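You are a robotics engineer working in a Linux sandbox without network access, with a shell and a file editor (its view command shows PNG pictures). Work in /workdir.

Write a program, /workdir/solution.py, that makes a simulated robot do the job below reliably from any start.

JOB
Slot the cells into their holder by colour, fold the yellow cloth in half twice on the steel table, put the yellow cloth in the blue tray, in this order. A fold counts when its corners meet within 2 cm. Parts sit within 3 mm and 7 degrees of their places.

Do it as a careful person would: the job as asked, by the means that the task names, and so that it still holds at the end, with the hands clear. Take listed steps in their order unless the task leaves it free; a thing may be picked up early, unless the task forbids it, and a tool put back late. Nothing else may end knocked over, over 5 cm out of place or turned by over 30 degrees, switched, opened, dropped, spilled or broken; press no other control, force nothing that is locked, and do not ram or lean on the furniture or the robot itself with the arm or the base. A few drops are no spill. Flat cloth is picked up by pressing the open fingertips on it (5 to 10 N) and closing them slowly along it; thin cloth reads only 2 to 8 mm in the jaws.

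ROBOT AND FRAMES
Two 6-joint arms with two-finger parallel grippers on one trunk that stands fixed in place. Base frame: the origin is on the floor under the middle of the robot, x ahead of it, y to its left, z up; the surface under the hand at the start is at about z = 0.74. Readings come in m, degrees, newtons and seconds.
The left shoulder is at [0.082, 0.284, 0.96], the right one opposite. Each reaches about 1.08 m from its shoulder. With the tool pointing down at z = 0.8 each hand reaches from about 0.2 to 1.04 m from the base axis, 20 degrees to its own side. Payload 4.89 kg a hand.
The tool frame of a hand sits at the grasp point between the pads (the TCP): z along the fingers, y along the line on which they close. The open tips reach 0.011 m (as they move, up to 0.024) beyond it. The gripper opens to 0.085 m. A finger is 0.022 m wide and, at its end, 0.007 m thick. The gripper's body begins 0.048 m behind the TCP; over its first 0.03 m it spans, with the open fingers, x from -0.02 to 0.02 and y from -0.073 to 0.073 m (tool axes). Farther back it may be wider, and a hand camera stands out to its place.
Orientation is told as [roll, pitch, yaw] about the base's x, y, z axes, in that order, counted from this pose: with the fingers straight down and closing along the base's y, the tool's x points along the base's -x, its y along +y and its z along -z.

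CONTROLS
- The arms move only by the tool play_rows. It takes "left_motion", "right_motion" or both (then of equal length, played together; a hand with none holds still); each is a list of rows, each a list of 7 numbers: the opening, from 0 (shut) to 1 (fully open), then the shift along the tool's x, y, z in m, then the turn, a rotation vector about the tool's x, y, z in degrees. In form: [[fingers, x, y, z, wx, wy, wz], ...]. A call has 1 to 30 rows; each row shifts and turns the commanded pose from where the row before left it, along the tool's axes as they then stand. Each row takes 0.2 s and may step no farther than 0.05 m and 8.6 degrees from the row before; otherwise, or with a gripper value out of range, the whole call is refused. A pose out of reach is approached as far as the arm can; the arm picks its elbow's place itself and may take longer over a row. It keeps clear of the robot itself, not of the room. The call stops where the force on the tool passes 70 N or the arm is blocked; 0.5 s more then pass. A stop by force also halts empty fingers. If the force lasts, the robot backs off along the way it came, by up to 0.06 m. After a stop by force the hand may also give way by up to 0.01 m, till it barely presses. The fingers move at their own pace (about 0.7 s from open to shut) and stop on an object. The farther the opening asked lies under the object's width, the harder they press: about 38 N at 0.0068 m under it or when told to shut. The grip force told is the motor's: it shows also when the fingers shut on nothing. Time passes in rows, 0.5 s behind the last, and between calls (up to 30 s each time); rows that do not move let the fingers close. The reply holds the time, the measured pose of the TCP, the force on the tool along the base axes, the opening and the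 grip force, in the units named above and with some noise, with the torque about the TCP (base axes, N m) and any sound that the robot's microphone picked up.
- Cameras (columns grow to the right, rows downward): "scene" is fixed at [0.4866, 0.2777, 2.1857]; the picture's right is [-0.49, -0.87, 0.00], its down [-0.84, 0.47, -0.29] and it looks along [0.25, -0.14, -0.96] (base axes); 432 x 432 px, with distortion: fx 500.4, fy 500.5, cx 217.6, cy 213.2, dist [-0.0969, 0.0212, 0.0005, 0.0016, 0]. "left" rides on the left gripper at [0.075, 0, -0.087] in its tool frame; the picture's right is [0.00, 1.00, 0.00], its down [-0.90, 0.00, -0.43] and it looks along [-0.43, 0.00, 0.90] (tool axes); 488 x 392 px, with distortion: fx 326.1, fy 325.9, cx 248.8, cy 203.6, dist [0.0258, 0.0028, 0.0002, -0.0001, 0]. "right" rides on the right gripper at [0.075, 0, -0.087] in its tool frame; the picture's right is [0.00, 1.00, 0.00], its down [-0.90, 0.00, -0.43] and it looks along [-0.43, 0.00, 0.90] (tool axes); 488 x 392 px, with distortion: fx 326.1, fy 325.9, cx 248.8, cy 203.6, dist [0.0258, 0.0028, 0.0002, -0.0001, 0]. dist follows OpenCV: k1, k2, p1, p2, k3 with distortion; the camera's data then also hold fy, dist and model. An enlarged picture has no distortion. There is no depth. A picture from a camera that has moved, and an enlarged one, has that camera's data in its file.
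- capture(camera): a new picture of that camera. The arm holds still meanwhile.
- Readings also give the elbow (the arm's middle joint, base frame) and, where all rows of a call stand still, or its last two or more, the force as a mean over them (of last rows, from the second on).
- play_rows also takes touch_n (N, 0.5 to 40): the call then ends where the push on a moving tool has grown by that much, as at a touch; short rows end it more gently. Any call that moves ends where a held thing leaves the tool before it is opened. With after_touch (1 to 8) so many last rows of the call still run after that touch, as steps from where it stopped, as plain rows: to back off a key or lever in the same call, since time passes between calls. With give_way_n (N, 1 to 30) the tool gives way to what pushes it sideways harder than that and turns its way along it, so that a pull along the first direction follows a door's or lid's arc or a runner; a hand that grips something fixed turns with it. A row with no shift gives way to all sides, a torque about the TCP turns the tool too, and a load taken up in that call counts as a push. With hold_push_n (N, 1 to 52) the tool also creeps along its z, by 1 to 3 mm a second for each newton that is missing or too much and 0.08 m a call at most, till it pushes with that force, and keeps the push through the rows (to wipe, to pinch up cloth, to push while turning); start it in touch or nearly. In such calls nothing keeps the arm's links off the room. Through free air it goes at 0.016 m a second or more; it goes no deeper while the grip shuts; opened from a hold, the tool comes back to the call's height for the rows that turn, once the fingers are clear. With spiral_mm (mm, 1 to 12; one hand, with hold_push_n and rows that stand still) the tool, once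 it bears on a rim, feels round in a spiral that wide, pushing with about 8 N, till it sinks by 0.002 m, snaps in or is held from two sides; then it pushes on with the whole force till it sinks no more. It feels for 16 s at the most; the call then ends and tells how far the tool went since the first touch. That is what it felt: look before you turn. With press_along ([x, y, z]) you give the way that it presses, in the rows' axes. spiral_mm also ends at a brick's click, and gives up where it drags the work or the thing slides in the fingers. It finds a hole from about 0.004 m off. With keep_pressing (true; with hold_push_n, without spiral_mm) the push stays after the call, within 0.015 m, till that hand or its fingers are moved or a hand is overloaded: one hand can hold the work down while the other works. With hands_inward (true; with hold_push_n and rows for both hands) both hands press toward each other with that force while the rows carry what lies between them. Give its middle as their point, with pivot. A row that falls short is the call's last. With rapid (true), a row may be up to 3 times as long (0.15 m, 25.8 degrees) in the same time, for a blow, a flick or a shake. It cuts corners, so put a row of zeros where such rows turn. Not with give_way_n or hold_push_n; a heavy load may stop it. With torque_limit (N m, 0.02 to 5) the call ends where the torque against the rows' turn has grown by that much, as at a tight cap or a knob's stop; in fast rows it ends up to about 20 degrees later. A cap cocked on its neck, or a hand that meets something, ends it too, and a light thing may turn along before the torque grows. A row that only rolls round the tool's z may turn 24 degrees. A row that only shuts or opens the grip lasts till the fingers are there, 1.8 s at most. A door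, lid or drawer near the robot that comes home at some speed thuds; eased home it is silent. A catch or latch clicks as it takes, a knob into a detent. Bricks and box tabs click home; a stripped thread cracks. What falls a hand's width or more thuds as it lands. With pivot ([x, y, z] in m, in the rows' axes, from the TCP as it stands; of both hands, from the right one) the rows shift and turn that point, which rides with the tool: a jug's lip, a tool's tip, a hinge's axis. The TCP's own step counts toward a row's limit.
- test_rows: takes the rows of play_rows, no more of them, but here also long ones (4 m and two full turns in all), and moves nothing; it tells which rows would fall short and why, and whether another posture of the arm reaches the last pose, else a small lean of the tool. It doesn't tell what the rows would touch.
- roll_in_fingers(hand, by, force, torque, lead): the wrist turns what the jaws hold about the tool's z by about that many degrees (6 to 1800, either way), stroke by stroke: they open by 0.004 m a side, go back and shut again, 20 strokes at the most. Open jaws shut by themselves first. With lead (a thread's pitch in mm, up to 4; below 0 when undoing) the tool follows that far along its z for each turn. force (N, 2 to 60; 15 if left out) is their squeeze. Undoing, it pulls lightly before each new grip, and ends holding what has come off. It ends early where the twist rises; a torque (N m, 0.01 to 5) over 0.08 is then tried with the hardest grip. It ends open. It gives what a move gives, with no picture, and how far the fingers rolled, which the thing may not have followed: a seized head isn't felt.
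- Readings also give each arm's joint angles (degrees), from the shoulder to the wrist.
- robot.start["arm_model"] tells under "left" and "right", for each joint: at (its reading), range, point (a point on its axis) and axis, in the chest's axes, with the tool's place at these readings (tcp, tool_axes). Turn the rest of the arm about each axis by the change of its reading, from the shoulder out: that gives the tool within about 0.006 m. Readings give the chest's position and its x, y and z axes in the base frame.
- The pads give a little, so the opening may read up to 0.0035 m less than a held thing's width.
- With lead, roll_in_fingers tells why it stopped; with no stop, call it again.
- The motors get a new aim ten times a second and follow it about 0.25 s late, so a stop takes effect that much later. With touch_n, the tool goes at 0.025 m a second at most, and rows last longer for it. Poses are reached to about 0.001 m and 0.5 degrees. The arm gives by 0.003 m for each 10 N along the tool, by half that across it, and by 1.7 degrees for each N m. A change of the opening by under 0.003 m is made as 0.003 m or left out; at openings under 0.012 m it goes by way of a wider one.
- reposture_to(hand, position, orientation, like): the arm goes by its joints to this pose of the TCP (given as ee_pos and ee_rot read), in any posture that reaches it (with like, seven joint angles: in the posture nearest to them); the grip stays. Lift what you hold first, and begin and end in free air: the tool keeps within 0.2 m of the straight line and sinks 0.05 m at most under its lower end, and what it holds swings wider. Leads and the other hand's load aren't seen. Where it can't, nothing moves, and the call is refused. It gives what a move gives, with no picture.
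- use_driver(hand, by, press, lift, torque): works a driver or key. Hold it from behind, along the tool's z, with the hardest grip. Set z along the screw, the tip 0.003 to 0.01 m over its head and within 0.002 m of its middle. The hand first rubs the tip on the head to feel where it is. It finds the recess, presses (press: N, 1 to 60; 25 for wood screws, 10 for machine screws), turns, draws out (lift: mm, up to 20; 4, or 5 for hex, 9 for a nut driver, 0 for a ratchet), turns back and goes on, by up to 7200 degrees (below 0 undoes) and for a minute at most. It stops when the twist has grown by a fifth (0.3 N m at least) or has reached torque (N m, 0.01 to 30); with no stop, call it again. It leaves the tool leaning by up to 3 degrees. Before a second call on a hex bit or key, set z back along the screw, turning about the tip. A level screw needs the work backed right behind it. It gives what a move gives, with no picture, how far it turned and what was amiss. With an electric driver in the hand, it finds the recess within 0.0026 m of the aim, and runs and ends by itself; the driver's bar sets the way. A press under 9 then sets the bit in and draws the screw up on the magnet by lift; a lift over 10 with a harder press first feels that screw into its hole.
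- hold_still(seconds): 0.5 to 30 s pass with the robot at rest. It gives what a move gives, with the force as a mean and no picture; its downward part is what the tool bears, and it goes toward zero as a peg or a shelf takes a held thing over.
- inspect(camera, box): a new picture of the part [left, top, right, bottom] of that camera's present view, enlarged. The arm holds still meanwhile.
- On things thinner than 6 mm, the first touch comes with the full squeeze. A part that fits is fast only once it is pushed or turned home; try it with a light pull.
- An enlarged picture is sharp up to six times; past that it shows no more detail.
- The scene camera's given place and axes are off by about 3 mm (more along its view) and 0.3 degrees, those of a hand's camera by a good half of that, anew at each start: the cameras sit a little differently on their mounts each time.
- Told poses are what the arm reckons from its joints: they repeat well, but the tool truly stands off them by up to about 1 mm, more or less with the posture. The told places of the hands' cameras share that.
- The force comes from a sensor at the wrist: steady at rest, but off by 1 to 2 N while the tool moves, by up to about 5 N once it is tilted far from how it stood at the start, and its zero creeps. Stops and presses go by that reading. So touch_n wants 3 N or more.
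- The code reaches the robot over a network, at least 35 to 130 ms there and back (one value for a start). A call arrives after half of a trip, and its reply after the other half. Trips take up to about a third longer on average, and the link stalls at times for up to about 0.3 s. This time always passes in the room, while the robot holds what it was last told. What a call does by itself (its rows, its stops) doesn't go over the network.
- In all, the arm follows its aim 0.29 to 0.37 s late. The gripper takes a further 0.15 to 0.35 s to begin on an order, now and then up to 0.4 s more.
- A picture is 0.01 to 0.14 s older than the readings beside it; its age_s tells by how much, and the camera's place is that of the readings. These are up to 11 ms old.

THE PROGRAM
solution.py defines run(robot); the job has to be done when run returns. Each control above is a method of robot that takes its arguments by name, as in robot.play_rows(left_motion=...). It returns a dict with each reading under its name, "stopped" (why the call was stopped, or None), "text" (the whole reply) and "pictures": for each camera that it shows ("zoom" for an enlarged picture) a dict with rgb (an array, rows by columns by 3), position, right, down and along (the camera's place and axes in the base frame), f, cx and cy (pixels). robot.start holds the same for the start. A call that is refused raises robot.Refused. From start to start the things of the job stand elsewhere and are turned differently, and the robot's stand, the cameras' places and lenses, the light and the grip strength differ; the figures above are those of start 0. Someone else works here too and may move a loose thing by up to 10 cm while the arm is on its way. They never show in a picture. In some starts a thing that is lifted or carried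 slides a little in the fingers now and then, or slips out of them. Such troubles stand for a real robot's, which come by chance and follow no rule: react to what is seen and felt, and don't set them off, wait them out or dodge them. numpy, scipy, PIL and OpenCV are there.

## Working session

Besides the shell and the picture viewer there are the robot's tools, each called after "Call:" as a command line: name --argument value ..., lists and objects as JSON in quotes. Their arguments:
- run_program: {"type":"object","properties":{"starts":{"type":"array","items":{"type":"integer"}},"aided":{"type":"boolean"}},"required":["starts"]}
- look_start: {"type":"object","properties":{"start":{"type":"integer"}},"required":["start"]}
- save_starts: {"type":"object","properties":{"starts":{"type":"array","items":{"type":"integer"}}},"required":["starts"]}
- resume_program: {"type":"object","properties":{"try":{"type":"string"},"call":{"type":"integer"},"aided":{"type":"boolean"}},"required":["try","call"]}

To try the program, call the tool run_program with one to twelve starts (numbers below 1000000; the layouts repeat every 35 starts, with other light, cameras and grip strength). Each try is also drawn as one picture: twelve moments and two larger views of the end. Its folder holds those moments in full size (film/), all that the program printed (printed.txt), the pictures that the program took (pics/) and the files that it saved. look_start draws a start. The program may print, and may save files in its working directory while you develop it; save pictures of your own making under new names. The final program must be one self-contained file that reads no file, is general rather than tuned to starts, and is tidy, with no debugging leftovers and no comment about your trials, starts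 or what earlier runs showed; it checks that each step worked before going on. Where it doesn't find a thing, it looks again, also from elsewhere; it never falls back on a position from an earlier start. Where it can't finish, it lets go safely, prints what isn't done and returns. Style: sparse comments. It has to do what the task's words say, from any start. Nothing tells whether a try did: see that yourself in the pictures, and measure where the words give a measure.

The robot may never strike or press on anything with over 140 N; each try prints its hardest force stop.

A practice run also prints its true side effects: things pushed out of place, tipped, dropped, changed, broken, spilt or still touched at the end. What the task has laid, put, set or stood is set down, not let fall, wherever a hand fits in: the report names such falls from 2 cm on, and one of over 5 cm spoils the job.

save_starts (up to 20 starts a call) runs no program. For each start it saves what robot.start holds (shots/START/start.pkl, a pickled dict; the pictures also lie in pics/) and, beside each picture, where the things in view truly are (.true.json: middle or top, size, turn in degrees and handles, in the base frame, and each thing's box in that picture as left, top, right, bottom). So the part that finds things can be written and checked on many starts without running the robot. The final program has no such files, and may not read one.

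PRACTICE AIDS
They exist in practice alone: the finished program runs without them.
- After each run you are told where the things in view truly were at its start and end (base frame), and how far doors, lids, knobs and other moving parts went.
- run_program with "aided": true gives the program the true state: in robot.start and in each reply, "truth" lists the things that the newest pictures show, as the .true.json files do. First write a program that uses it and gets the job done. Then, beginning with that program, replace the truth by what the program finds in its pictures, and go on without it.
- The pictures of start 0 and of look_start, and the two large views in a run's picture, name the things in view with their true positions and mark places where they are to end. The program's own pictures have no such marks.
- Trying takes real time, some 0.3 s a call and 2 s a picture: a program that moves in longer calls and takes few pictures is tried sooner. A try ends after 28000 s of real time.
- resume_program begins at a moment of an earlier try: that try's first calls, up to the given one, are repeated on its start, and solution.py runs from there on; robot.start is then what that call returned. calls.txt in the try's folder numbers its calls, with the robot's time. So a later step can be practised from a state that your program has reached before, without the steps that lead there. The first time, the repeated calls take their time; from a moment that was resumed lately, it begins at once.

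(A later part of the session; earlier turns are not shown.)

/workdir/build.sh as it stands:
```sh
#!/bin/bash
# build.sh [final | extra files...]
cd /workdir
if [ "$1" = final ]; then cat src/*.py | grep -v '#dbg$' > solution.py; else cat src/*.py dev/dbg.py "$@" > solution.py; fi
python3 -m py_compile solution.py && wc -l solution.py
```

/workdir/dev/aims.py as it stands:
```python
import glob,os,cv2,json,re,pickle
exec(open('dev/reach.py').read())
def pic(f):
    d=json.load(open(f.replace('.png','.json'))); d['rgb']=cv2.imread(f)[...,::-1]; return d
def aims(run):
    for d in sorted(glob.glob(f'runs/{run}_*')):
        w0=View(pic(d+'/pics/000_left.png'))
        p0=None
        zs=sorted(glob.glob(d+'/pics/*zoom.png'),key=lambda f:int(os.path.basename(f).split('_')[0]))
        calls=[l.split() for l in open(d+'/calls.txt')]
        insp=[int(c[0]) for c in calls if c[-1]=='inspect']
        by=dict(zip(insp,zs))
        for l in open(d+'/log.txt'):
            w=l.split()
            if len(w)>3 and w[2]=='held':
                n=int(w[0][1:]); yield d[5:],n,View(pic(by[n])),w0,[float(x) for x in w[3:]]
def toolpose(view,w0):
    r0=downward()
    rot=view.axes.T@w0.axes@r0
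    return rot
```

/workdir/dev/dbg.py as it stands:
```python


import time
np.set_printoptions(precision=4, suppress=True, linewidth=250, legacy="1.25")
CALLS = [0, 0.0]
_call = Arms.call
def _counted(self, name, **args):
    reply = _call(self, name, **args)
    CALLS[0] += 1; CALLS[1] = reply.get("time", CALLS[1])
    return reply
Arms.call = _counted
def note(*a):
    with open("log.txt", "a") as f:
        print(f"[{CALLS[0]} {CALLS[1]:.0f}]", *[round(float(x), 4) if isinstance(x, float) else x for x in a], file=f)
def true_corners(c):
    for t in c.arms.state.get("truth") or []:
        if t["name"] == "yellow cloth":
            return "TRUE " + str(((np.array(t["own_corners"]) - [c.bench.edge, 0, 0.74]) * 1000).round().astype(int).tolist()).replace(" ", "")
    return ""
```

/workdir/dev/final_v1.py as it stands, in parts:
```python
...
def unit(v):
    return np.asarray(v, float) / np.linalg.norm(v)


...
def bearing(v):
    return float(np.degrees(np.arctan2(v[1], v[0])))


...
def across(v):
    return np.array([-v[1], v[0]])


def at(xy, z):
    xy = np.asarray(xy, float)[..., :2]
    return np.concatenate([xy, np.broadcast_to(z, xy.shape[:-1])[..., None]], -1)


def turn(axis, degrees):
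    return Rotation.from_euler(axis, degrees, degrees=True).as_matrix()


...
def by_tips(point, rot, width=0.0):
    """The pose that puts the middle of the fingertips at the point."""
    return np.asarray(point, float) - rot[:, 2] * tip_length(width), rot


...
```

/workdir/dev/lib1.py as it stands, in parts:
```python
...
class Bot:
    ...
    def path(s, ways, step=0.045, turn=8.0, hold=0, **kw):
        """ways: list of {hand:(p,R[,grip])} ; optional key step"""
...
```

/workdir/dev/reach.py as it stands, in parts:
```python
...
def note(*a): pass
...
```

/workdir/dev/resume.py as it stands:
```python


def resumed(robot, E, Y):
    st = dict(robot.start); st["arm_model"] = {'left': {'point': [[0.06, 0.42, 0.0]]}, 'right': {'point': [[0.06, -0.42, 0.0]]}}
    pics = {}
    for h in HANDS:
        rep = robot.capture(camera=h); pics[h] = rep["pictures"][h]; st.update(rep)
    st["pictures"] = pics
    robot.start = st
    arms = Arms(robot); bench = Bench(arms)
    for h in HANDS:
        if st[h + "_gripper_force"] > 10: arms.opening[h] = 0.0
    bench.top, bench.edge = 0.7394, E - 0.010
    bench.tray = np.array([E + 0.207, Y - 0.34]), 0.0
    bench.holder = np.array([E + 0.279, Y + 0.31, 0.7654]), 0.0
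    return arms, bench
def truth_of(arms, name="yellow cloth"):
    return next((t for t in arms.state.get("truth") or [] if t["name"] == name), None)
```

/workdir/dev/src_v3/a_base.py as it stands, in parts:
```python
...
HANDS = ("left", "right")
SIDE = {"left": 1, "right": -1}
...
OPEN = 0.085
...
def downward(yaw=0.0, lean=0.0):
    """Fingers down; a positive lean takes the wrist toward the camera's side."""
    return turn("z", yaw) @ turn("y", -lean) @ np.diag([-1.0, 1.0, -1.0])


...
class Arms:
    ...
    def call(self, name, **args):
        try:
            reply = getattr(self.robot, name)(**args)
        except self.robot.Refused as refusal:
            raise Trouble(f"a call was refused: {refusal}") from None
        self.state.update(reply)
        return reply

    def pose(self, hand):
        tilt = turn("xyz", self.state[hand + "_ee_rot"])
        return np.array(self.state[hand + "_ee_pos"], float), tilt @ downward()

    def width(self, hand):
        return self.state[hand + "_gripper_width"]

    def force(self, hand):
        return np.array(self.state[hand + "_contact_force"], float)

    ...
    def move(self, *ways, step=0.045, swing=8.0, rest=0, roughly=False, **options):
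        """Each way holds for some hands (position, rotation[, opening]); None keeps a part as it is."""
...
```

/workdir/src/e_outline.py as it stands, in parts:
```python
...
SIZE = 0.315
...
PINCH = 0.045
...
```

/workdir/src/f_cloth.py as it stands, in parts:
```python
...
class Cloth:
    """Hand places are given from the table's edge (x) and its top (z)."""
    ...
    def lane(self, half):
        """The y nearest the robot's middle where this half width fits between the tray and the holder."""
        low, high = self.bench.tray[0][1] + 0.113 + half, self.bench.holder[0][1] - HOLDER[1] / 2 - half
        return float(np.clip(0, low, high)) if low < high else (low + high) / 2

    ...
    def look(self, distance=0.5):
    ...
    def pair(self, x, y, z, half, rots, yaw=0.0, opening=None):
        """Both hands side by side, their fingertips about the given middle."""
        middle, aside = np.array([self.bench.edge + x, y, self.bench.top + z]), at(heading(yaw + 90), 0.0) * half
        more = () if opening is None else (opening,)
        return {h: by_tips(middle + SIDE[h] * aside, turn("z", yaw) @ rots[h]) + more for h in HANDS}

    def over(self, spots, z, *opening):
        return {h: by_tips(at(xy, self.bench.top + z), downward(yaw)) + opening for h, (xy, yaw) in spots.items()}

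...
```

View /workdir/view/a.png

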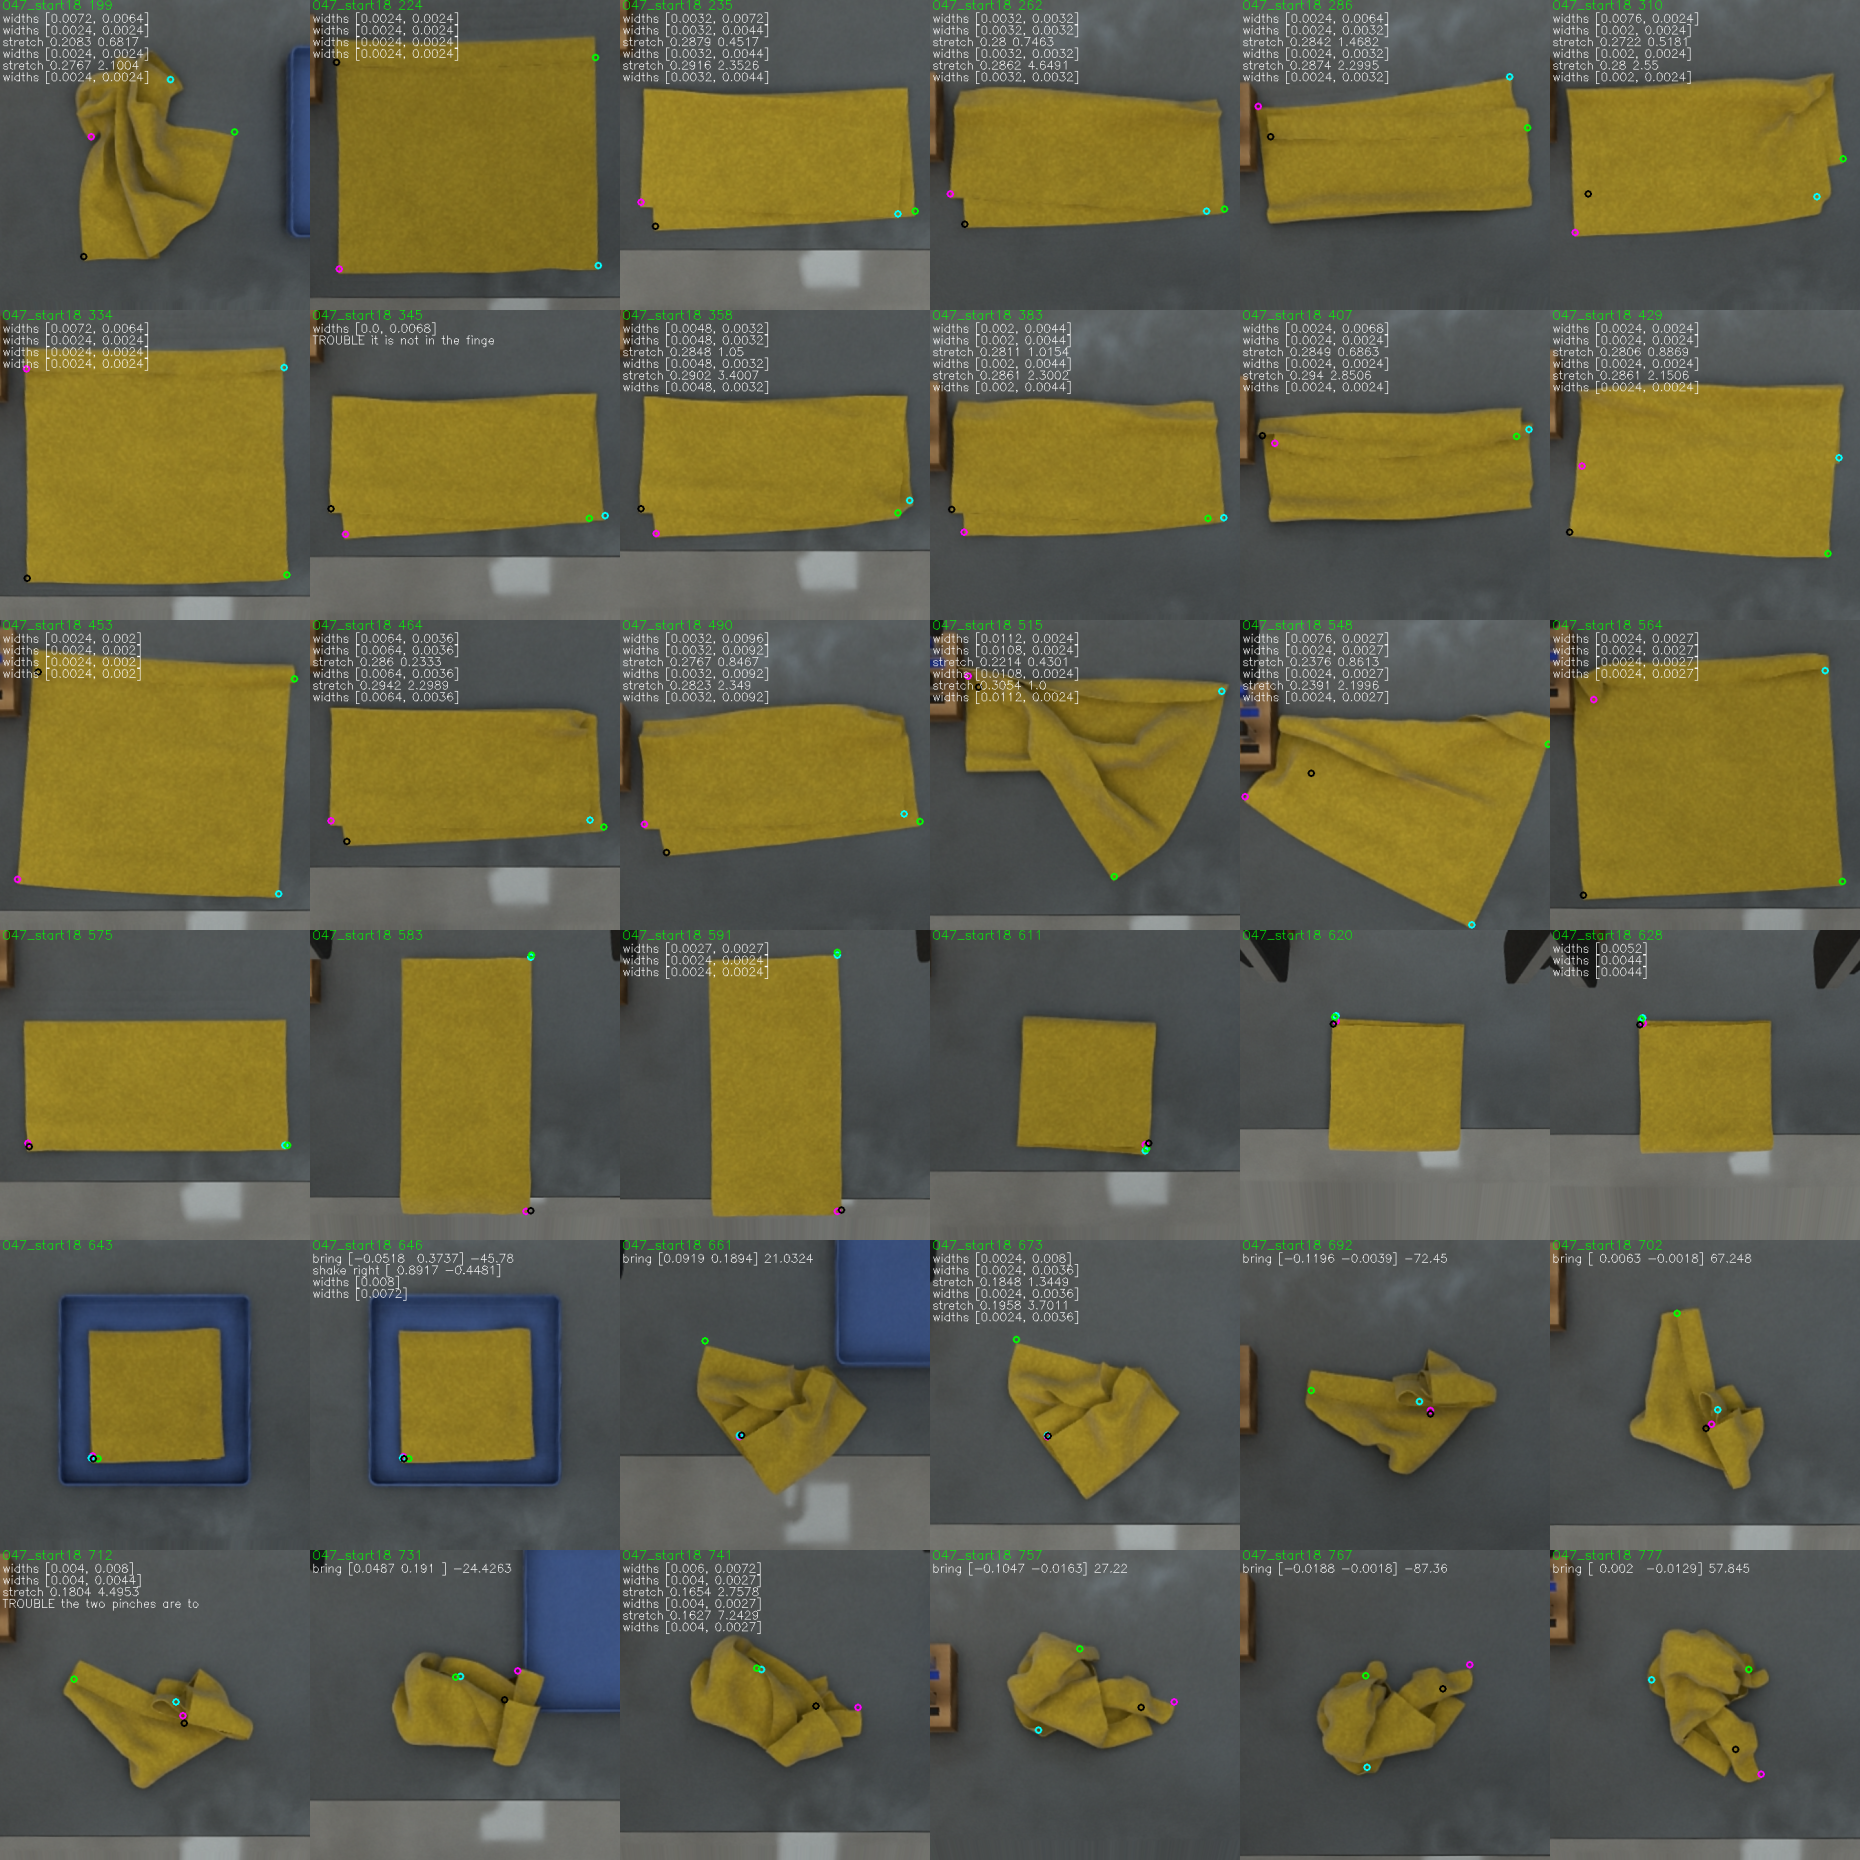

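```bash
cd /workdir && sed -n 222,236p runs/047_start18/calls.txt; grep -n "first\|bench\|edge" runs/038_start24/log.txt | cut -c1-200; for r in runs/0{38,39,42,44,46,47}_*; do [ -f $r/log.txt ] && grep -H "\] first" $r/log.txt | sed 's/array//g; s/log.txt//' | cut -c6-150; done | head -100; cat dev/at.py dev/x5.py
```

```text
222 371.5 s play_rows
223 374.6 s play_rows
224 374.7 s capture
225 378.9 s play_rows
226 378.9 s capture
227 382.7 s play_rows
228 388.8 s play_rows
229 390.8 s play_rows
230 394.1 s play_rows
231 397.7 s play_rows
232 402.0 s play_rows
233 405.1 s play_rows
234 408.2 s play_rows
235 408.3 s capture
236 412.6 s play_rows
2:[14 25] bench 0.7395 0.662 (array([ 0.885, -0.4  ]), 0.0) (array([0.9584, 0.2524, 0.7655]), 0.23205812500000006)
119:[186 297] edge 0.67
130:[206 341] first {'left': (array([0.8518, 0.1057]), -89.81486004708333), 'right': (array([ 0.8527, -0.1786]), 90.18513995291667)}
178:[306 588] first {'left': (array([0.8477, 0.0963]), -87.19297363537846), 'right': (array([ 0.8606, -0.1837]), 92.80702636462154)}
038_start0/:[221 387] first {'left': (([0.8754, 0.1262]), -92.76828956644142), 'right': (([ 0.8614, -0.1519]), 87.23171043355858)}
038_start19/:[215 368] first {'left': (([0.8426, 0.1416]), -90.38661596982408), 'right': (([ 0.8414, -0.136 ]), 89.61338403017592)}
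038_start2/:[226 379] first {'left': (([0.8569, 0.1519]), -92.23874586746557), 'right': (([ 0.8452, -0.127 ]), 87.76125413253443)}
038_start20/:[221 375] first {'left': (([0.8257, 0.1646]), -100.60378246268085), 'right': (([ 0.7736, -0.1106]), 79.39621753731915)}
038_start21/:[304 527] first {'left': (([0.7487, 0.1241]), -92.52821552699133), 'right': (([ 0.7355, -0.155 ]), 87.47178447300867)}
038_start24/:[206 341] first {'left': (([0.8518, 0.1057]), -89.81486004708333), 'right': (([ 0.8527, -0.1786]), 90.18513995291667)}
038_start24/:[306 588] first {'left': (([0.8477, 0.0963]), -87.19297363537846), 'right': (([ 0.8606, -0.1837]), 92.80702636462154)}
038_start26/:[214 365] first {'left': (([0.8577, 0.0603]), -90.22128787296279), 'right': (([ 0.8564, -0.2186]), 89.77871212703721)}
038_start3/:[233 405] first {'left': (([0.7953, 0.0688]), -91.30121146955435), 'right': (([ 0.7893, -0.2102]), 88.69878853044565)}
038_start34/:[227 420] first {'left': (([0.8444, 0.1036]), -90.24256757123574), 'right': (([ 0.8423, -0.1745]), 89.75743242876426)}
038_start4/:[237 430] first {'left': (([0.8655, 0.0658]), -88.60236147274108), 'right': (([ 0.8719, -0.2117]), 91.39763852725892)}
038_start5/:[212 356] first {'left': (([0.7534, 0.1403]), -89.28304220377137), 'right': (([ 0.7562, -0.1407]), 90.71695779622863)}
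038_start6/:[228 432] first {'left': (([0.8396, 0.1523]), -89.63355032146977), 'right': (([ 0.8408, -0.13  ]), 90.36644967853023)}
039_start36/:[224 392] first {'left': (([0.7517, 0.1341]), -88.12231330702616), 'right': (([ 0.7604, -0.1468]), 91.87768669297384)}
039_start42/:[216 376] first {'left': (([0.7739, 0.1394]), -91.871988131351), 'right': (([ 0.7647, -0.1419]), 88.128011868649)}
039_start43/:[215 348] first {'left': (([0.8053, 0.145 ]), -89.94753120812227), 'right': (([ 0.8057, -0.1361]), 90.05246879187773)}
039_start47/:[211 354] first {'left': (([0.7946, 0.1226]), -92.95939023888518), 'right': (([ 0.7797, -0.157 ]), 87.04060976111482)}
039_start48/:[203 324] first {'left': (([0.8089, 0.1031]), -87.13905491854204), 'right': (([ 0.8225, -0.1741]), 92.86094508145796)}
039_start49/:[206 354] first {'left': (([0.7574, 0.1535]), -93.19712521371757), 'right': (([ 0.7411, -0.1208]), 86.80287478628243)}
039_start51/:[354 683] first {'left': (([0.7623, 0.1725]), -95.90615019239031), 'right': (([ 0.7312, -0.106 ]), 84.09384980760969)}
039_start52/:[210 343] first {'left': (([0.7461, 0.1114]), -89.09505909769662), 'right': (([ 0.7503, -0.1696]), 90.90494090230338)}
039_start57/:[211 348] first {'left': (([0.7522, 0.0712]), -89.35959358372531), 'right': (([ 0.7545, -0.2085]), 90.64040641627469)}
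039_start58/:[210 344] first {'left': (([0.8048, 0.123 ]), -92.42789781981243), 'right': (([ 0.7929, -0.1607]), 87.57210218018757)}
039_start62/:[229 378] first {'left': (([0.7586, 0.1368]), -88.20467273043565), 'right': (([ 0.767 , -0.1438]), 91.79532726956435)}
042_start1/:[233 394] first {'left': (([0.7648, 0.1337]), -91.54156535733944), 'right': (([ 0.7567, -0.1447]), 88.45843464266056)}
042_start12/:[215 361] first {'left': (([0.7626, 0.1164]), -90.16850840421341), 'right': (([ 0.7626, -0.1638]), 89.83149159578659)}
042_start19/:[214 362] first {'left': (([0.8687, 0.1375]), -91.5369630143463), 'right': (([ 0.8612, -0.1411]), 88.4630369856537)}
042_start28/:[222 357] first {'left': (([0.8174, 0.1138]), -90.82353547100153), 'right': (([ 0.813 , -0.1654]), 89.17646452899847)}
042_start29/:[229 375] first {'left': (([0.75  , 0.1114]), -90.44749643992348), 'right': (([ 0.7477, -0.1714]), 89.55250356007652)}
042_start30/:[239 422] first {'left': (([0.7649, 0.1426]), -89.37096857842896), 'right': (([ 0.7672, -0.1361]), 90.62903142157104)}
042_start31/:[212 363] first {'left': (([0.7596, 0.0692]), -91.69096490867345), 'right': (([ 0.7507, -0.2141]), 88.30903509132655)}
042_start4/:[248 451] first {'left': (([0.8336, 0.0458]), -84.1069092468294), 'right': (([ 0.8614, -0.2339]), 95.8930907531706)}
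042_start50/:[220 366] first {'left': (([0.764 , 0.1153]), -89.35337591000004), 'right': (([ 0.7659, -0.165 ]), 90.64662408999996)}
042_start51/:[210 338] first {'left': (([0.7566, 0.1442]), -88.16110890893586), 'right': (([ 0.7646, -0.1364]), 91.83889109106414)}
042_start7/:[235 386] first {'left': (([0.7627, 0.1429]), -89.96766061318053), 'right': (([ 0.7631, -0.138 ]), 90.03233938681947)}
042_start8/:[277 484] first {'left': (([0.8226, 0.1478]), -95.53248231465476), 'right': (([ 0.7949, -0.1322]), 84.46751768534524)}
044_start21/:[484 974] first {'left': (([0.7667, 0.1034]), -90.44383076667809), 'right': (([ 0.7651, -0.1758]), 89.55616923332191)}
044_start56/:[455 844] first {'left': (([0.7624, 0.1105]), -90.12819713509509), 'right': (([ 0.7627, -0.1713]), 89.87180286490491)}
046_start0/:[757 1730] first {'left': (([0.8672, 0.1139]), -90.47881670675557), 'right': (([ 0.8644, -0.1648]), 89.52118329324443)}
046_start10/:[339 720] first {'left': (([0.7925, 0.1092]), -91.3824687309334), 'right': (([ 0.7855, -0.1735]), 88.6175312690666)}
046_start10/:[447 971] first {'left': (([0.7431, 0.1373]), -87.07925734705368), 'right': (([ 0.7574, -0.1466]), 92.92074265294632)}
046_start13/:[482 984] first {'left': (([0.8099, 0.1049]), -88.82892492256349), 'right': (([ 0.8164, -0.174 ]), 91.17107507743651)}
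046_start14/:[513 1111] first {'left': (([0.7607, 0.1407]), -89.11896058279805), 'right': (([ 0.7649, -0.1399]), 90.88103941720195)}
046_start15/:[495 1084] first {'left': (([0.7582, 0.1416]), -91.30843135171529), 'right': (([ 0.7539, -0.133 ]), 88.69156864828471)}
046_start17/:[530 995] first {'left': (([0.7462, 0.1055]), -87.27955203486405), 'right': (([ 0.76  , -0.1724]), 92.72044796513595)}
046_start17/:[823 1684] first {'left': (([0.7609, 0.1092]), -89.64170759794975), 'right': (([ 0.7609, -0.168 ]), 90.35829240205025)}
046_start2/:[373 705] first {'left': (([0.8391, 0.1417]), -85.61023971336473), 'right': (([ 0.8601, -0.1374]), 94.38976028663527)}
046_start21/:[586 1244] first {'left': (([0.7665, 0.0926]), -91.0915320872337), 'right': (([ 0.7608, -0.1861]), 88.9084679127663)}
046_start23/:[330 609] first {'left': (([0.809 , 0.1145]), -90.1371120770458), 'right': (([ 0.8086, -0.1679]), 89.8628879229542)}
046_start27/:[372 743] first {'left': (([0.7595, 0.1514]), -92.45461157936788), 'right': (([ 0.7491, -0.1285]), 87.54538842063212)}
046_start33/:[432 941] first {'left': (([0.8086, 0.1373]), -90.41461219487448), 'right': (([ 0.8076, -0.1422]), 89.58538780512552)}
046_start5/:[540 1179] first {'left': (([0.7598, 0.1387]), -89.49100391883219), 'right': (([ 0.7624, -0.1429]), 90.50899608116781)}
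047_start1/:[229 395] first {'left': (([0.7617, 0.1373]), -93.42518955503603), 'right': (([ 0.7441, -0.1409]), 86.57481044496397)}
047_start1/:[437 873] first {'left': (([0.7954, 0.1525]), -96.57420438759345), 'right': (([ 0.763 , -0.1229]), 83.42579561240655)}
047_start11/:[212 371] first {'left': (([0.7609, 0.1355]), -85.5659722612284), 'right': (([ 0.7813, -0.1417]), 94.4340277387716)}
047_start11/:[470 1037] first {'left': (([0.7572, 0.1408]), -89.8207234708692), 'right': (([ 0.7565, -0.1416]), 90.1792765291308)}
047_start11/:[730 1645] first {'left': (([0.7595, 0.1189]), -92.4093257947765), 'right': (([ 0.7462, -0.1632]), 87.5906742052235)}
047_start16/:[210 351] first {'left': (([0.7634, 0.14  ]), -90.14733424804665), 'right': (([ 0.7619, -0.1389]), 89.85266575195335)}
047_start16/:[392 802] first {'left': (([0.7638, 0.1401]), -90.19216984035923), 'right': (([ 0.7622, -0.141 ]), 89.80783015964077)}
047_start17/:[223 388] first {'left': (([0.7606, 0.1175]), -93.20001473913904), 'right': (([ 0.7448, -0.1617]), 86.79998526086096)}
047_start17/:[422 856] first {'left': (([0.7576, 0.11  ]), -89.32908681283325), 'right': (([ 0.7617, -0.1689]), 90.67091318716675)}
047_start18/:[224 375] first {'left': (([0.8019, 0.0103]), -88.72238774941832), 'right': (([ 0.8074, -0.271 ]), 91.27761225058168)}
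047_start18/:[334 604] first {'left': (([0.7887, 0.006 ]), -89.54049361073234), 'right': (([ 0.7915, -0.2743]), 90.45950638926766)}
047_start18/:[453 857] first {'left': (([0.8033, 0.0227]), -92.84977103525524), 'right': (([ 0.7884, -0.2591]), 87.15022896474476)}
047_start18/:[564 1085] first {'left': (([0.7841, 0.0308]), -87.03229386644304), 'right': (([ 0.7996, -0.2498]), 92.96770613355696)}
047_start21/:[340 643] first {'left': (([0.7631, 0.1108]), -90.13554384629842), 'right': (([ 0.763 , -0.1688]), 89.86445615370158)}
047_start21/:[432 866] first {'left': (([0.763 , 0.1112]), -90.15059716225066), 'right': (([ 0.7623, -0.1689]), 89.84940283774934)}
047_start21/:[622 1329] first {'left': (([0.7635, 0.109 ]), -89.81934441974556), 'right': (([ 0.7641, -0.1725]), 90.18065558025444)}
047_start22/:[214 367] first {'left': (([0.7623, 0.0602]), -89.96979418301198), 'right': (([ 0.7619, -0.2204]), 90.03020581698802)}
047_start22/:[358 718] first {'left': (([0.7426, 0.0545]), -78.8771118441582), 'right': (([ 0.7943, -0.2173]), 101.1228881558418)}
047_start25/:[224 395] first {'left': (([0.7649, 0.1121]), -89.92695861195047), 'right': (([ 0.7663, -0.1708]), 90.07304138804953)}
047_start3/:[241 426] first {'left': (([0.8089, 0.0608]), -89.87158631585747), 'right': (([ 0.8088, -0.219 ]), 90.12841368414253)}
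047_start3/:[372 756] first {'left': (([0.8081, 0.0451]), -90.53885353812724), 'right': (([ 0.8034, -0.2356]), 89.46114646187276)}
047_start32/:[263 450] first {'left': (([0.7636, 0.1383]), -90.9341190386194), 'right': (([ 0.7587, -0.1436]), 89.0658809613806)}
047_start32/:[471 956] first {'left': (([0.7616, 0.1401]), -89.72182600133095), 'right': (([ 0.7645, -0.1444]), 90.27817399866905)}
047_start32/:[551 1150] first {'left': (([0.7609, 0.1405]), -89.73316939556037), 'right': (([ 0.7614, -0.1412]), 90.26683060443963)}
047_start32/:[762 1676] first {'left': (([0.7644, 0.1382]), -90.47609307865827), 'right': (([ 0.7629, -0.1448]), 89.52390692134173)}
047_start6/:[228 410] first {'left': (([0.8572, 0.1397]), -89.04368825191476), 'right': (([ 0.8613, -0.1409]), 90.95631174808524)}
047_start6/:[372 755] first {'left': (([0.846 , 0.1361]), -86.4553386454243), 'right': (([ 0.863 , -0.1415]), 93.5446613545757)}
047_start9/:[221 388] first {'left': (([0.7589, 0.0571]), -91.27246871649801), 'right': (([ 0.7524, -0.2243]), 88.72753128350199)}
047_start9/:[427 868] first {'left': (([0.7603, 0.0462]), -94.16333612018232), 'right': (([ 0.7392, -0.2335]), 85.83666387981768)}
# at.py RUN call call ...: the pictures of these calls side by side
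exec(open('dev/aims.py').read())
import sys
d='runs/'+sys.argv[1]
fs=sorted(glob.glob(d+'/pics/*.png'),key=lambda f:int(os.path.basename(f).split('_')[0]))
calls=[l.split() for l in open(d+'/calls.txt')]
caps=[int(c[0]) for c in calls if c[-1] in('inspect','capture')]
by=dict(zip(caps,[f for f in fs if not os.path.basename(f).startswith('000')]))
ims=[]
for a in sys.argv[2:]:
    rng=[c for c in caps if int(a.split('-')[0])<=c<=int(a.split('-')[-1])]
    for c in rng:
        p=pic(by[c]); im=cv2.resize(cv2.imread(by[c]),(465,374)); cv2.putText(im,f"{c} {os.path.basename(by[c])}",(3,13),0,0.45,(0,255,0),1); ims.append(im)
        print(c,by[c],np.round(p['position'],3),np.round(p['along'],2))
while len(ims)%4: ims.append(0*ims[0])
cv2.imwrite('view/a.png',np.vstack([np.hstack(ims[i:i+4]) for i in range(0,len(ims),4)]))

def run(robot):
    note(robot.start.get("stopped"), robot.start.get("text"))
    note(robot.hold_still(seconds=1)["text"])
```

```bash
cd /workdir && cat > dev/x6.py <<'EOF'

def run(robot):
    arms, bench = resumed(robot, 0.63, -0.16)
    c = Cloth(arms, bench)
    arms.opening = {h: PINCH for h in HANDS}
    spots = {'left': (np.array([0.8019, 0.0103]), -88.7224), 'right': (np.array([0.8074, -0.271]), 91.2776)}
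    def shot(tag):
        for h in HANDS: arms.look(h)
        note(tag, {h: (arms.pose(h)[0], np.array(arms.state[h + "_ee_rot"]), arms.width(h), arms.force(h), np.array(arms.state[h + "_ft_torque"])) for h in HANDS}, true_corners(c))
    arms.move(c.over(spots, 0.002), step=0.005, touch_n=6); shot("touch")
    rows = [[f * PINCH / OPEN] + [0.0] * 6 for f in (1, *np.linspace(1, 0, 8), 0, 0)]
    arms.call("play_rows", **{h + "_motion": rows for h in spots}, hold_push_n=7)
    arms.opening.update({h: 0.0 for h in spots}); shot("shut")
    arms.move({**c.over(spots, 0.008), "step": 0.003}, c.over(spots, 0.05), step=0.015, roughly=True); shot("lift")
    rots, half, y = {h: downward(-90 * SIDE[h]) for h in HANDS}, SIZE / 2 - 0.012, c.lane(0.175)
    note(y)
    arms.move(c.over(spots, 0.185), step=0.03, roughly=True); shot("up")
    arms.move(c.pair(-0.03, y, 0.19, half, rots), step=0.03, roughly=True); shot("back")
    for x, z in ((-0.03, 0.1), (0.09, 0.04), (0.18, 0.008)):
        arms.move(c.pair(x, y, z, half, rots), step=0.025); shot("lay")
EOF
./build.sh dev/resume.py dev/x6.py
```

```text
1609 solution.py
```

Call:
resume_program --try "047_start18" --call 226 --aided true

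```text
start 18: the program ran to its end; ended at 403 s after 26 calls; force stops 0; side effects: cel cloth is still touched; picture: runs/048_start18/film.png
truly, at the start (base frame, m): red reference cell middle [0.897, 0.324, 0.764], turned -119.0 degrees; orange reference cell middle [0.694, 0.11, 0.764], turned 44.0 degrees; yellow reference cell middle [0.81, 0.018, 0.764], turned 83.0 degrees; green reference cell middle [0.677, 0.302, 0.764], turned -121.0 degrees; blue reference cell middle [0.776, 0.052, 0.764], turned 172.0 degrees; purple reference cell middle [0.736, 0.121, 0.764], turned -82.0 degrees; pink reference cell middle [0.925, -0.019, 0.764], turned -79.0 degrees; white reference cell middle [0.793, 0.273, 0.764], turned 152.0 degrees; grey reference cell middle [0.757, -0.058, 0.764], turned -47.0 degrees; black reference cell middle [0.793, 0.124, 0.764], turned -99.0 degrees; yellow cloth middle [0.844, -0.207, 0.756], its own corners [[0.846, -0.15, 0.741], [0.916, -0.247, 0.741], [0.852, -0.325, 0.741], [0.7, -0.141, 0.741]], 33% lying open; steel table top [1.024, -0.16, 0.74], turned -90.0 degrees; cel tray top [0.84, -0.5, 0.744], turned -90.0 degrees; blue tray middle [0.84, -0.5, 0.751], turned -90.0 degrees; wooden cell holder middle [0.91, 0.15, 0.753], turned -90.0 degrees
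truly, at the end (base frame, m): red reference cell middle [0.93, 0.23, 0.772], turned -90.0 degrees; orange reference cell middle [0.931, 0.19, 0.772], turned -90.0 degrees; yellow reference cell middle [0.931, 0.15, 0.772], turned -90.0 degrees; green reference cell middle [0.931, 0.11, 0.772], turned -90.0 degrees; blue reference cell middle [0.931, 0.07, 0.772], turned -89.0 degrees; purple reference cell middle [0.888, 0.229, 0.772], turned -90.0 degrees; pink reference cell middle [0.888, 0.19, 0.772], turned -90.0 degrees; white reference cell middle [0.889, 0.15, 0.772], turned -90.0 degrees; black reference cell middle [0.889, 0.07, 0.772], turned -90.0 degrees; yellow cloth middle [0.733, -0.13, 0.743], its own corners [[0.674, 0.036, 0.741], [0.662, -0.279, 0.743], [0.661, -0.297, 0.741], [0.643, 0.019, 0.742]], 52% lying open; steel table top [1.024, -0.16, 0.74], turned -90.0 degrees; cel tray top [0.84, -0.5, 0.744], turned -90.0 degrees; wooden cell holder middle [0.905, 0.15, 0.753], turned -90.0 degrees; blue tray middle [0.84, -0.5, 0.751], turned -90.0 degrees
```

```bash
cd /workdir && tr -d '\n' < runs/048_start18/log.txt | sed 's/\[\([0-9]* [0-9]*\)\] /\n[\1] /g; s/array//g; s/  */ /g' | cut -c1-520; echo; python3 - <<'EOF'
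import glob,cv2,numpy as np,os
fs=sorted(glob.glob('runs/048_start18/pics/*.png'),key=lambda f:int(os.path.basename(f).split('_')[0]))
print([os.path.basename(f) for f in fs])
fs=fs[-16:]
ims=[cv2.resize(cv2.imread(f),(465,374)) for f in fs]
cv2.imwrite('view/a.png',np.vstack([np.hstack(ims[i:i+4]) for i in range(0,16,4)]))
EOF
```

```text
[3 383] touch {'left': (([0.8014, 0.0109, 0.7664]), ([ 0.1, 0. , -88.9]), 0.0448, ([ 0.1, -0.5, 1.3]), ([0.07, 0.01, 0. ])), 'right': (([ 0.8077, -0.2721, 0.7655]), ([-0.1, 0.2, 91.3]), 0.0452, ([-0.3, 0.2, 0.4]), ([-0.01, -0.02, 0.02]))} TRUE [[31,26,1],[35,-290,1],[289,-287,3],[283,29,5]]
[6 391] shut {'left': (([0.8012, 0.0099, 0.766 ]), ([ 0.3, -0.1, -88.9]), 0.0024, ([-0.8, -0.6, 7.7]), ([0.17, 0.12, 0. ])), 'right': (([ 0.8088, -0.2713, 0.7658]), ([-0.4, 0.2, 91.3]), 0.0024, ([0.9, 0. , 7. ]), ([-0.06, -0.08, 0. ]))} TRUE [[55,31,1],[49,-287,1],[269,-289,3],[271,26,5]]
[9 393] lift {'left': (([0.802 , 0.0107, 0.8106]), ([ -0.2, 0.1, -88.4]), 0.0024, ([ 0.2, -1.2, 0.1]), ([ 0.15, 0.05, -0.02])), 'right': (([ 0.8059, -0.271 , 0.8099]), ([ 0.3, -0.1, 91.3]), 0.0024, ([-0.1, 0.4, 0. ]), ([-0.03, -0.01, -0.03]))} TRUE [[73,36,1],[56,-279,1],[251,-292,4],[264,23,5]]
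[9 393] -0.129
[12 394] up {'left': (([0.8024, 0.0104, 0.9487]), ([ -0.1, 0.1, -88.9]), 0.0024, ([ 0. , -0.8, 0.4]), ([ 0.09, 0. , -0.01])), 'right': (([ 0.8075, -0.2715, 0.9482]), ([ 0.2, -0.1, 91.3]), 0.0024, ([ 0.2, -0.1, -0.1]), ([ 0.04, 0.01, -0.01]))} TRUE [[173,35,60],[194,-279,42],[199,-297,43],[192,19,25]]
[15 397] back {'left': (([0.5896, 0.0155, 0.9535]), ([ 0.1, -0.2, -89.7]), 0.0024, ([-0.1, -2.9, 0.6]), ([0.11, 0. , 0. ])), 'right': (([ 0.5894, -0.2736, 0.9538]), ([-0.3, 0.2, 90.2]), 0.0024, ([0.1, 2. , 0.1]), ([ 0.06, 0.02, -0.01]))} TRUE [[-33,36,63],[-16,-277,48],[-15,-297,49],[-11,19,32]]
[18 399] lay {'left': (([0.5908, 0.0166, 0.8646]), ([ -0.1, -0.3, -90.3]), 0.0024, ([ 0.3, -4.7, 1.2]), ([0.1 , 0.04, 0.01])), 'right': (([ 0.5902, -0.2745, 0.8635]), ([ 0.1, 0. , 89.9]), 0.0024, ([0.4, 3.6, 0.3]), ([0.07, 0.06, 0. ]))} TRUE [[-35,37,-26],[-23,-276,-41],[-21,-296,-43],[-17,19,-58]]
[21 401] lay {'left': (([0.7095, 0.0169, 0.8038]), ([ -0.2, 0.2, -89.8]), 0.0024, ([-0.2, -4.7, 0.7]), ([ 0.12, -0.01, 0.01])), 'right': (([ 0.7096, -0.2741, 0.804 ]), ([ 0.1, 0. , 89.9]), 0.0024, ([-0.1, 3.4, 0.3]), ([ 0.05, -0.02, 0.01]))} TRUE [[-16,38,-9],[-12,-275,-29],[-8,-296,-31],[2,20,-46]]
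[24 403] lay {'left': (([0.8001, 0.0167, 0.7715]), ([ 0. , -0.1, -89.8]), 0.0024, ([ 0.1, -4.8, 1.3]), ([0.13, 0.07, 0.01])), 'right': (([ 0.8008, -0.2746, 0.7721]), ([ 0. , 0. , 89.9]), 0.0024, ([-0.6, 3.5, 0.7]), ([ 0.05, -0.02, 0.01]))} TRUE [[54,36,1],[42,-279,3],[41,-297,1],[23,19,2]]

['264_left.png', '265_left.png', '266_right.png', '268_left.png', '269_right.png', '272_left.png', '273_right.png', '275_left.png', '276_right.png', '278_left.png', '279_right.png', '281_left.png', '282_right.png', '284_left.png', '285_right.png', '287_left.png', '288_right.png', '290_left.png', '291_right.png']
```

View /workdir/view/a.png

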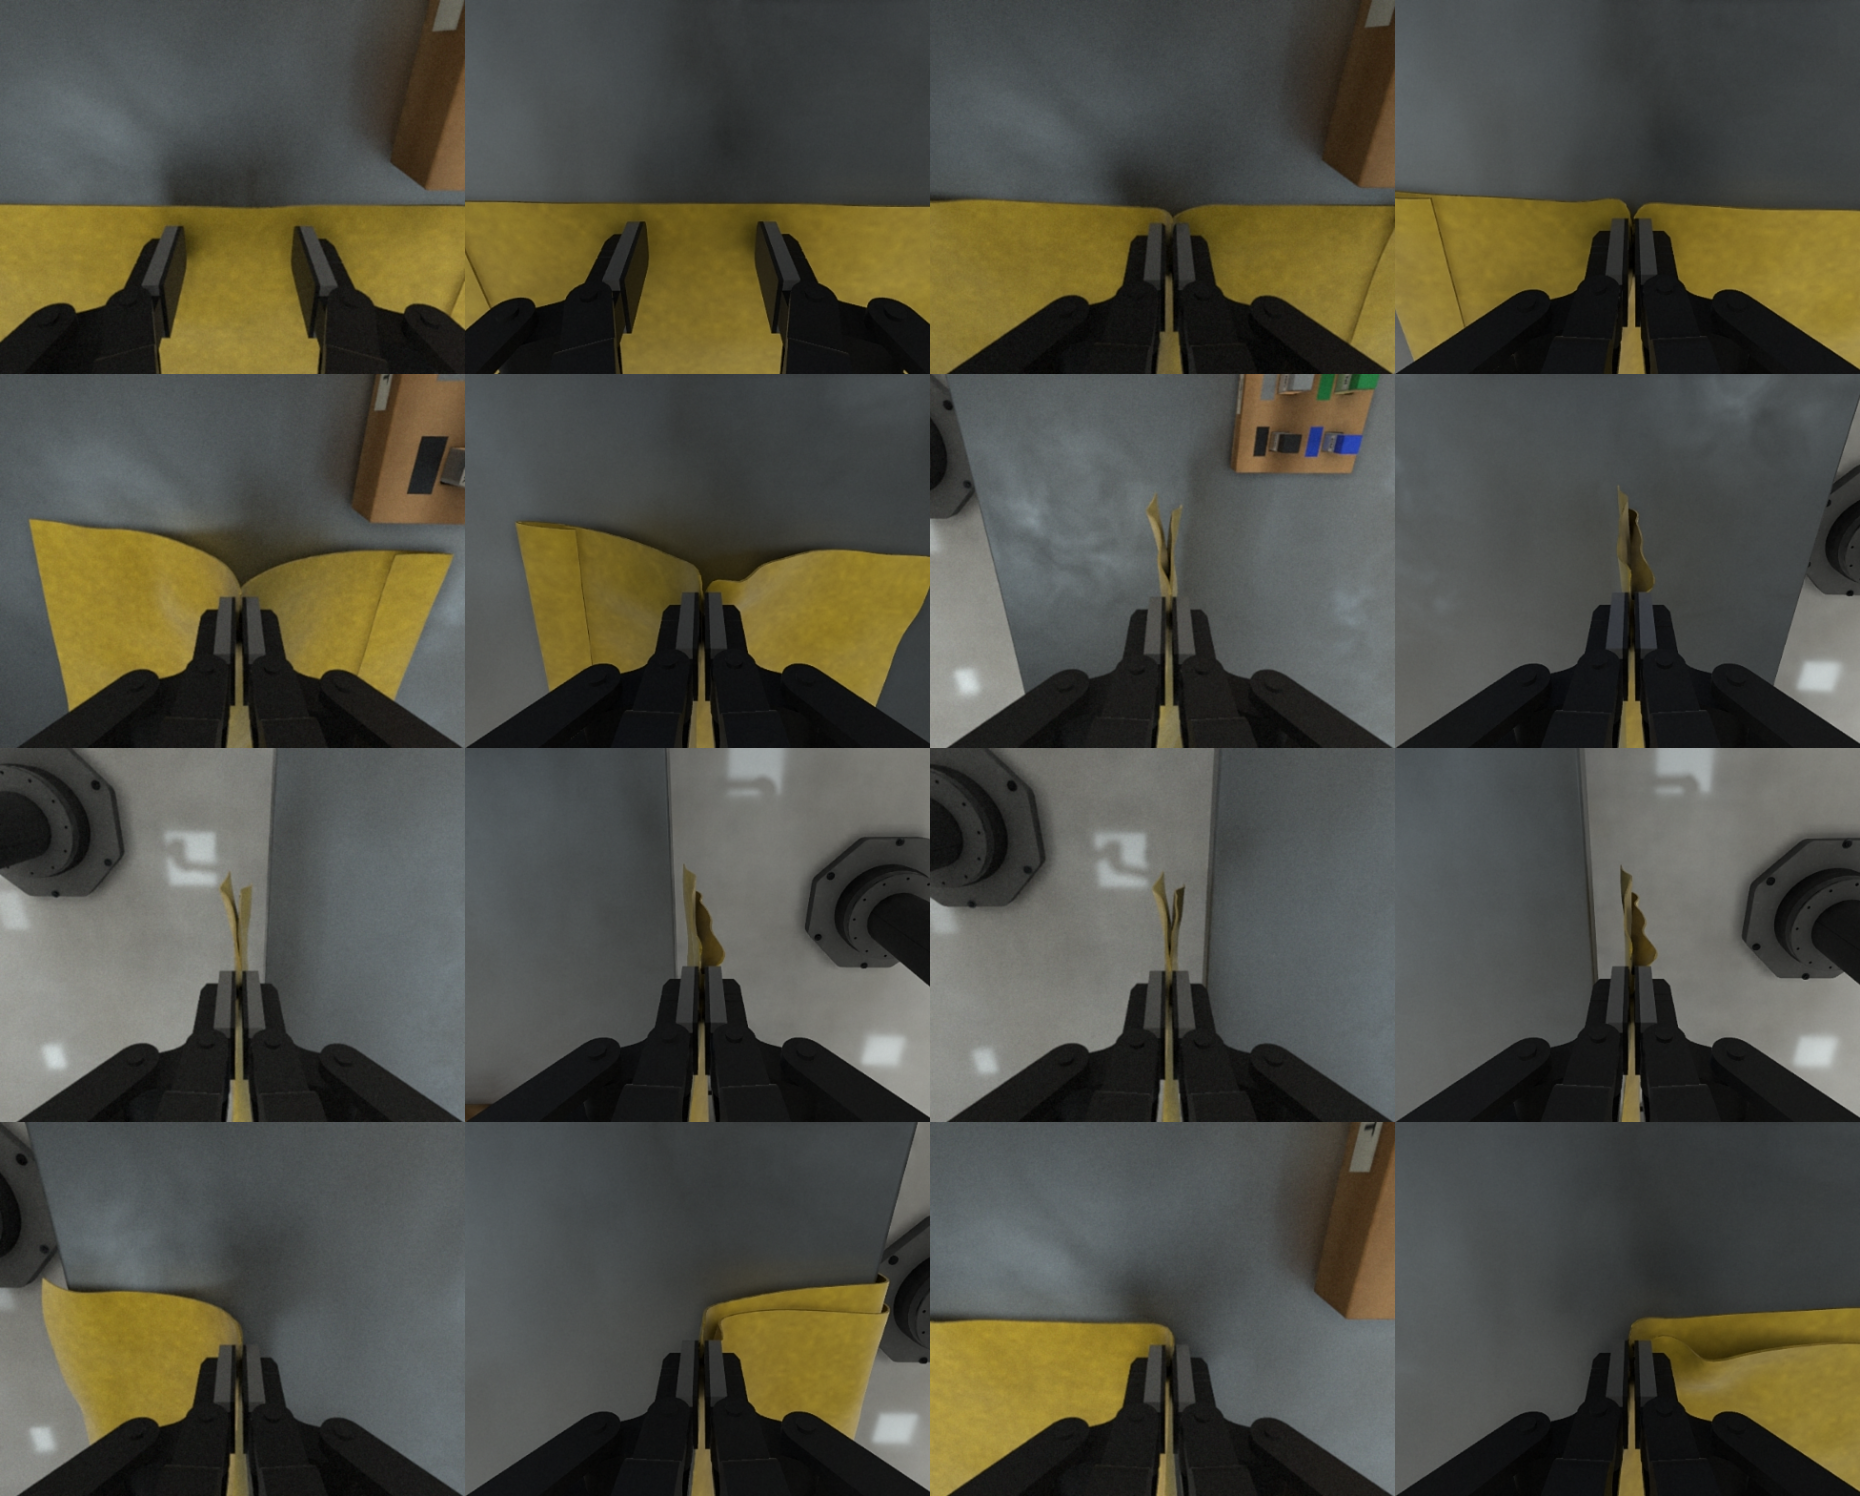

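```bash
cd /workdir && grep -n "def pinch" -A26 dev/final_v1.py | sed -n 10,27p; cat > dev/x6.py <<'EOF'

def run(robot):
    arms, bench = resumed(robot, 0.63, -0.16)
    c = Cloth(arms, bench)
    arms.opening = {h: PINCH for h in HANDS}
    def T():
        arms.look("left")
        return np.array(eval(true_corners(c)[5:]), float)
    def tq(): return np.array([[arms.force(h)[2], arms.state[h + "_ft_torque"][1], arms.state[h + "_ee_rot"][1]] for h in HANDS])
    for width, push, pre, tilt in VARIANTS:
        P = T() / 1000 + [bench.edge, 0, 0]
        way = unit(P[0, :2] - P[1, :2]); ahead = -across(way)
        spots = {'left': (P[0, :2] + 0.154 * ahead - 0.014 * way, bearing(ahead) - 90), 'right': (P[1, :2] + 0.154 * ahead + 0.014 * way, bearing(ahead) + 90)}
        def over(z, *o): return {h: by_tips(at(xy, bench.top + z), turn("y", tilt) @ downward(yaw)) + o for h, (xy, yaw) in spots.items()}
        arms.move(over(0.03, width), rest=3); free = tq()
        arms.move(over(0.002), step=0.005, touch_n=6)
        A = T()
        if pre:
            arms.move({**{h: (None, None) for h in HANDS}, "rows": pre}, hold_push_n=push)
        pressed = tq() - free
        rows = [[f * width / OPEN] + [0.0] * 6 for f in (1, *np.linspace(1, 0, 8), 0, 0)]
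        arms.call("play_rows", **{h + "_motion": rows for h in spots}, hold_push_n=push)
        arms.opening.update({h: 0.0 for h in spots}); B = T(); w = [arms.width(h) for h in HANDS]
        arms.move({**over(0.008), "step": 0.003}, over(0.04), step=0.015); C = T()
        arms.move(over(0.001), step=0.01)
        rows = [[f * (width + 0.004) / OPEN] + [0.0] * 6 for f in (0, 0, *np.linspace(0, 1, 8), 1, 1)]
        arms.call("play_rows", **{h + "_motion": rows for h in spots}, hold_push_n=push)
        arms.opening.update({h: width + 0.004 for h in spots})
        arms.move(over(0.075), step=0.015); D = T()
        note((width, push, pre, tilt), "pressed", pressed.round(2).tolist(), "shut", (B - A)[[0, 3, 1, 2], 0], w, "lift", (C - A)[[0, 3, 1, 2], 0], "back", (D - A)[[0, 3, 1, 2], 0])
VARIANTS = [(0.045, 7, 0, 0), (0.045, 7, 5, 0), (0.045, 10, 5, 0), (0.045, 7, 5, 0.5), (0.045, 7, 5, -0.5), (0.035, 7, 5, 0), (0.045, 7, 0, 0), (0.045, 7, 5, 0)]
EOF
./build.sh dev/resume.py dev/x6.py
```

```text
1135-        if self.doubted:
1136-            raise Trouble("it has moved")
1137-        self.spoilt += [xy for xy, _ in spots.values()]
1138-        arms.move(self.over(spots, 0.015))
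1139-        arms.move(self.over(spots, 0.002), step=0.005, touch_n=6)
1140-        rows = [[f * PINCH / OPEN] + [0.0] * 6 for f in (1, *np.linspace(1, 0, 8), 0, 0)]
1141-        arms.call("play_rows", **{h + "_motion": rows for h in spots}, hold_push_n=7)
1142-        arms.opening.update({h: 0.0 for h in spots})
1143-        self.require(*spots)
1144-        try:
1145-            arms.move({**self.over(spots, 0.008), "step": 0.003}, self.over(spots, 0.05), step=0.015, roughly=True)
1146-            self.require(*spots)
1147-        except Trouble:
1148-            arms.move(self.over(spots, 0.006), step=0.015)
1149-            raise
1150-
1151-    def can_press(self, hand, xy, yaw, width=PINCH):
1152-        """Whether the fingertips reach the spot and keep off the table's edge, the holder and the tray's rim."""
1620 solution.py
```

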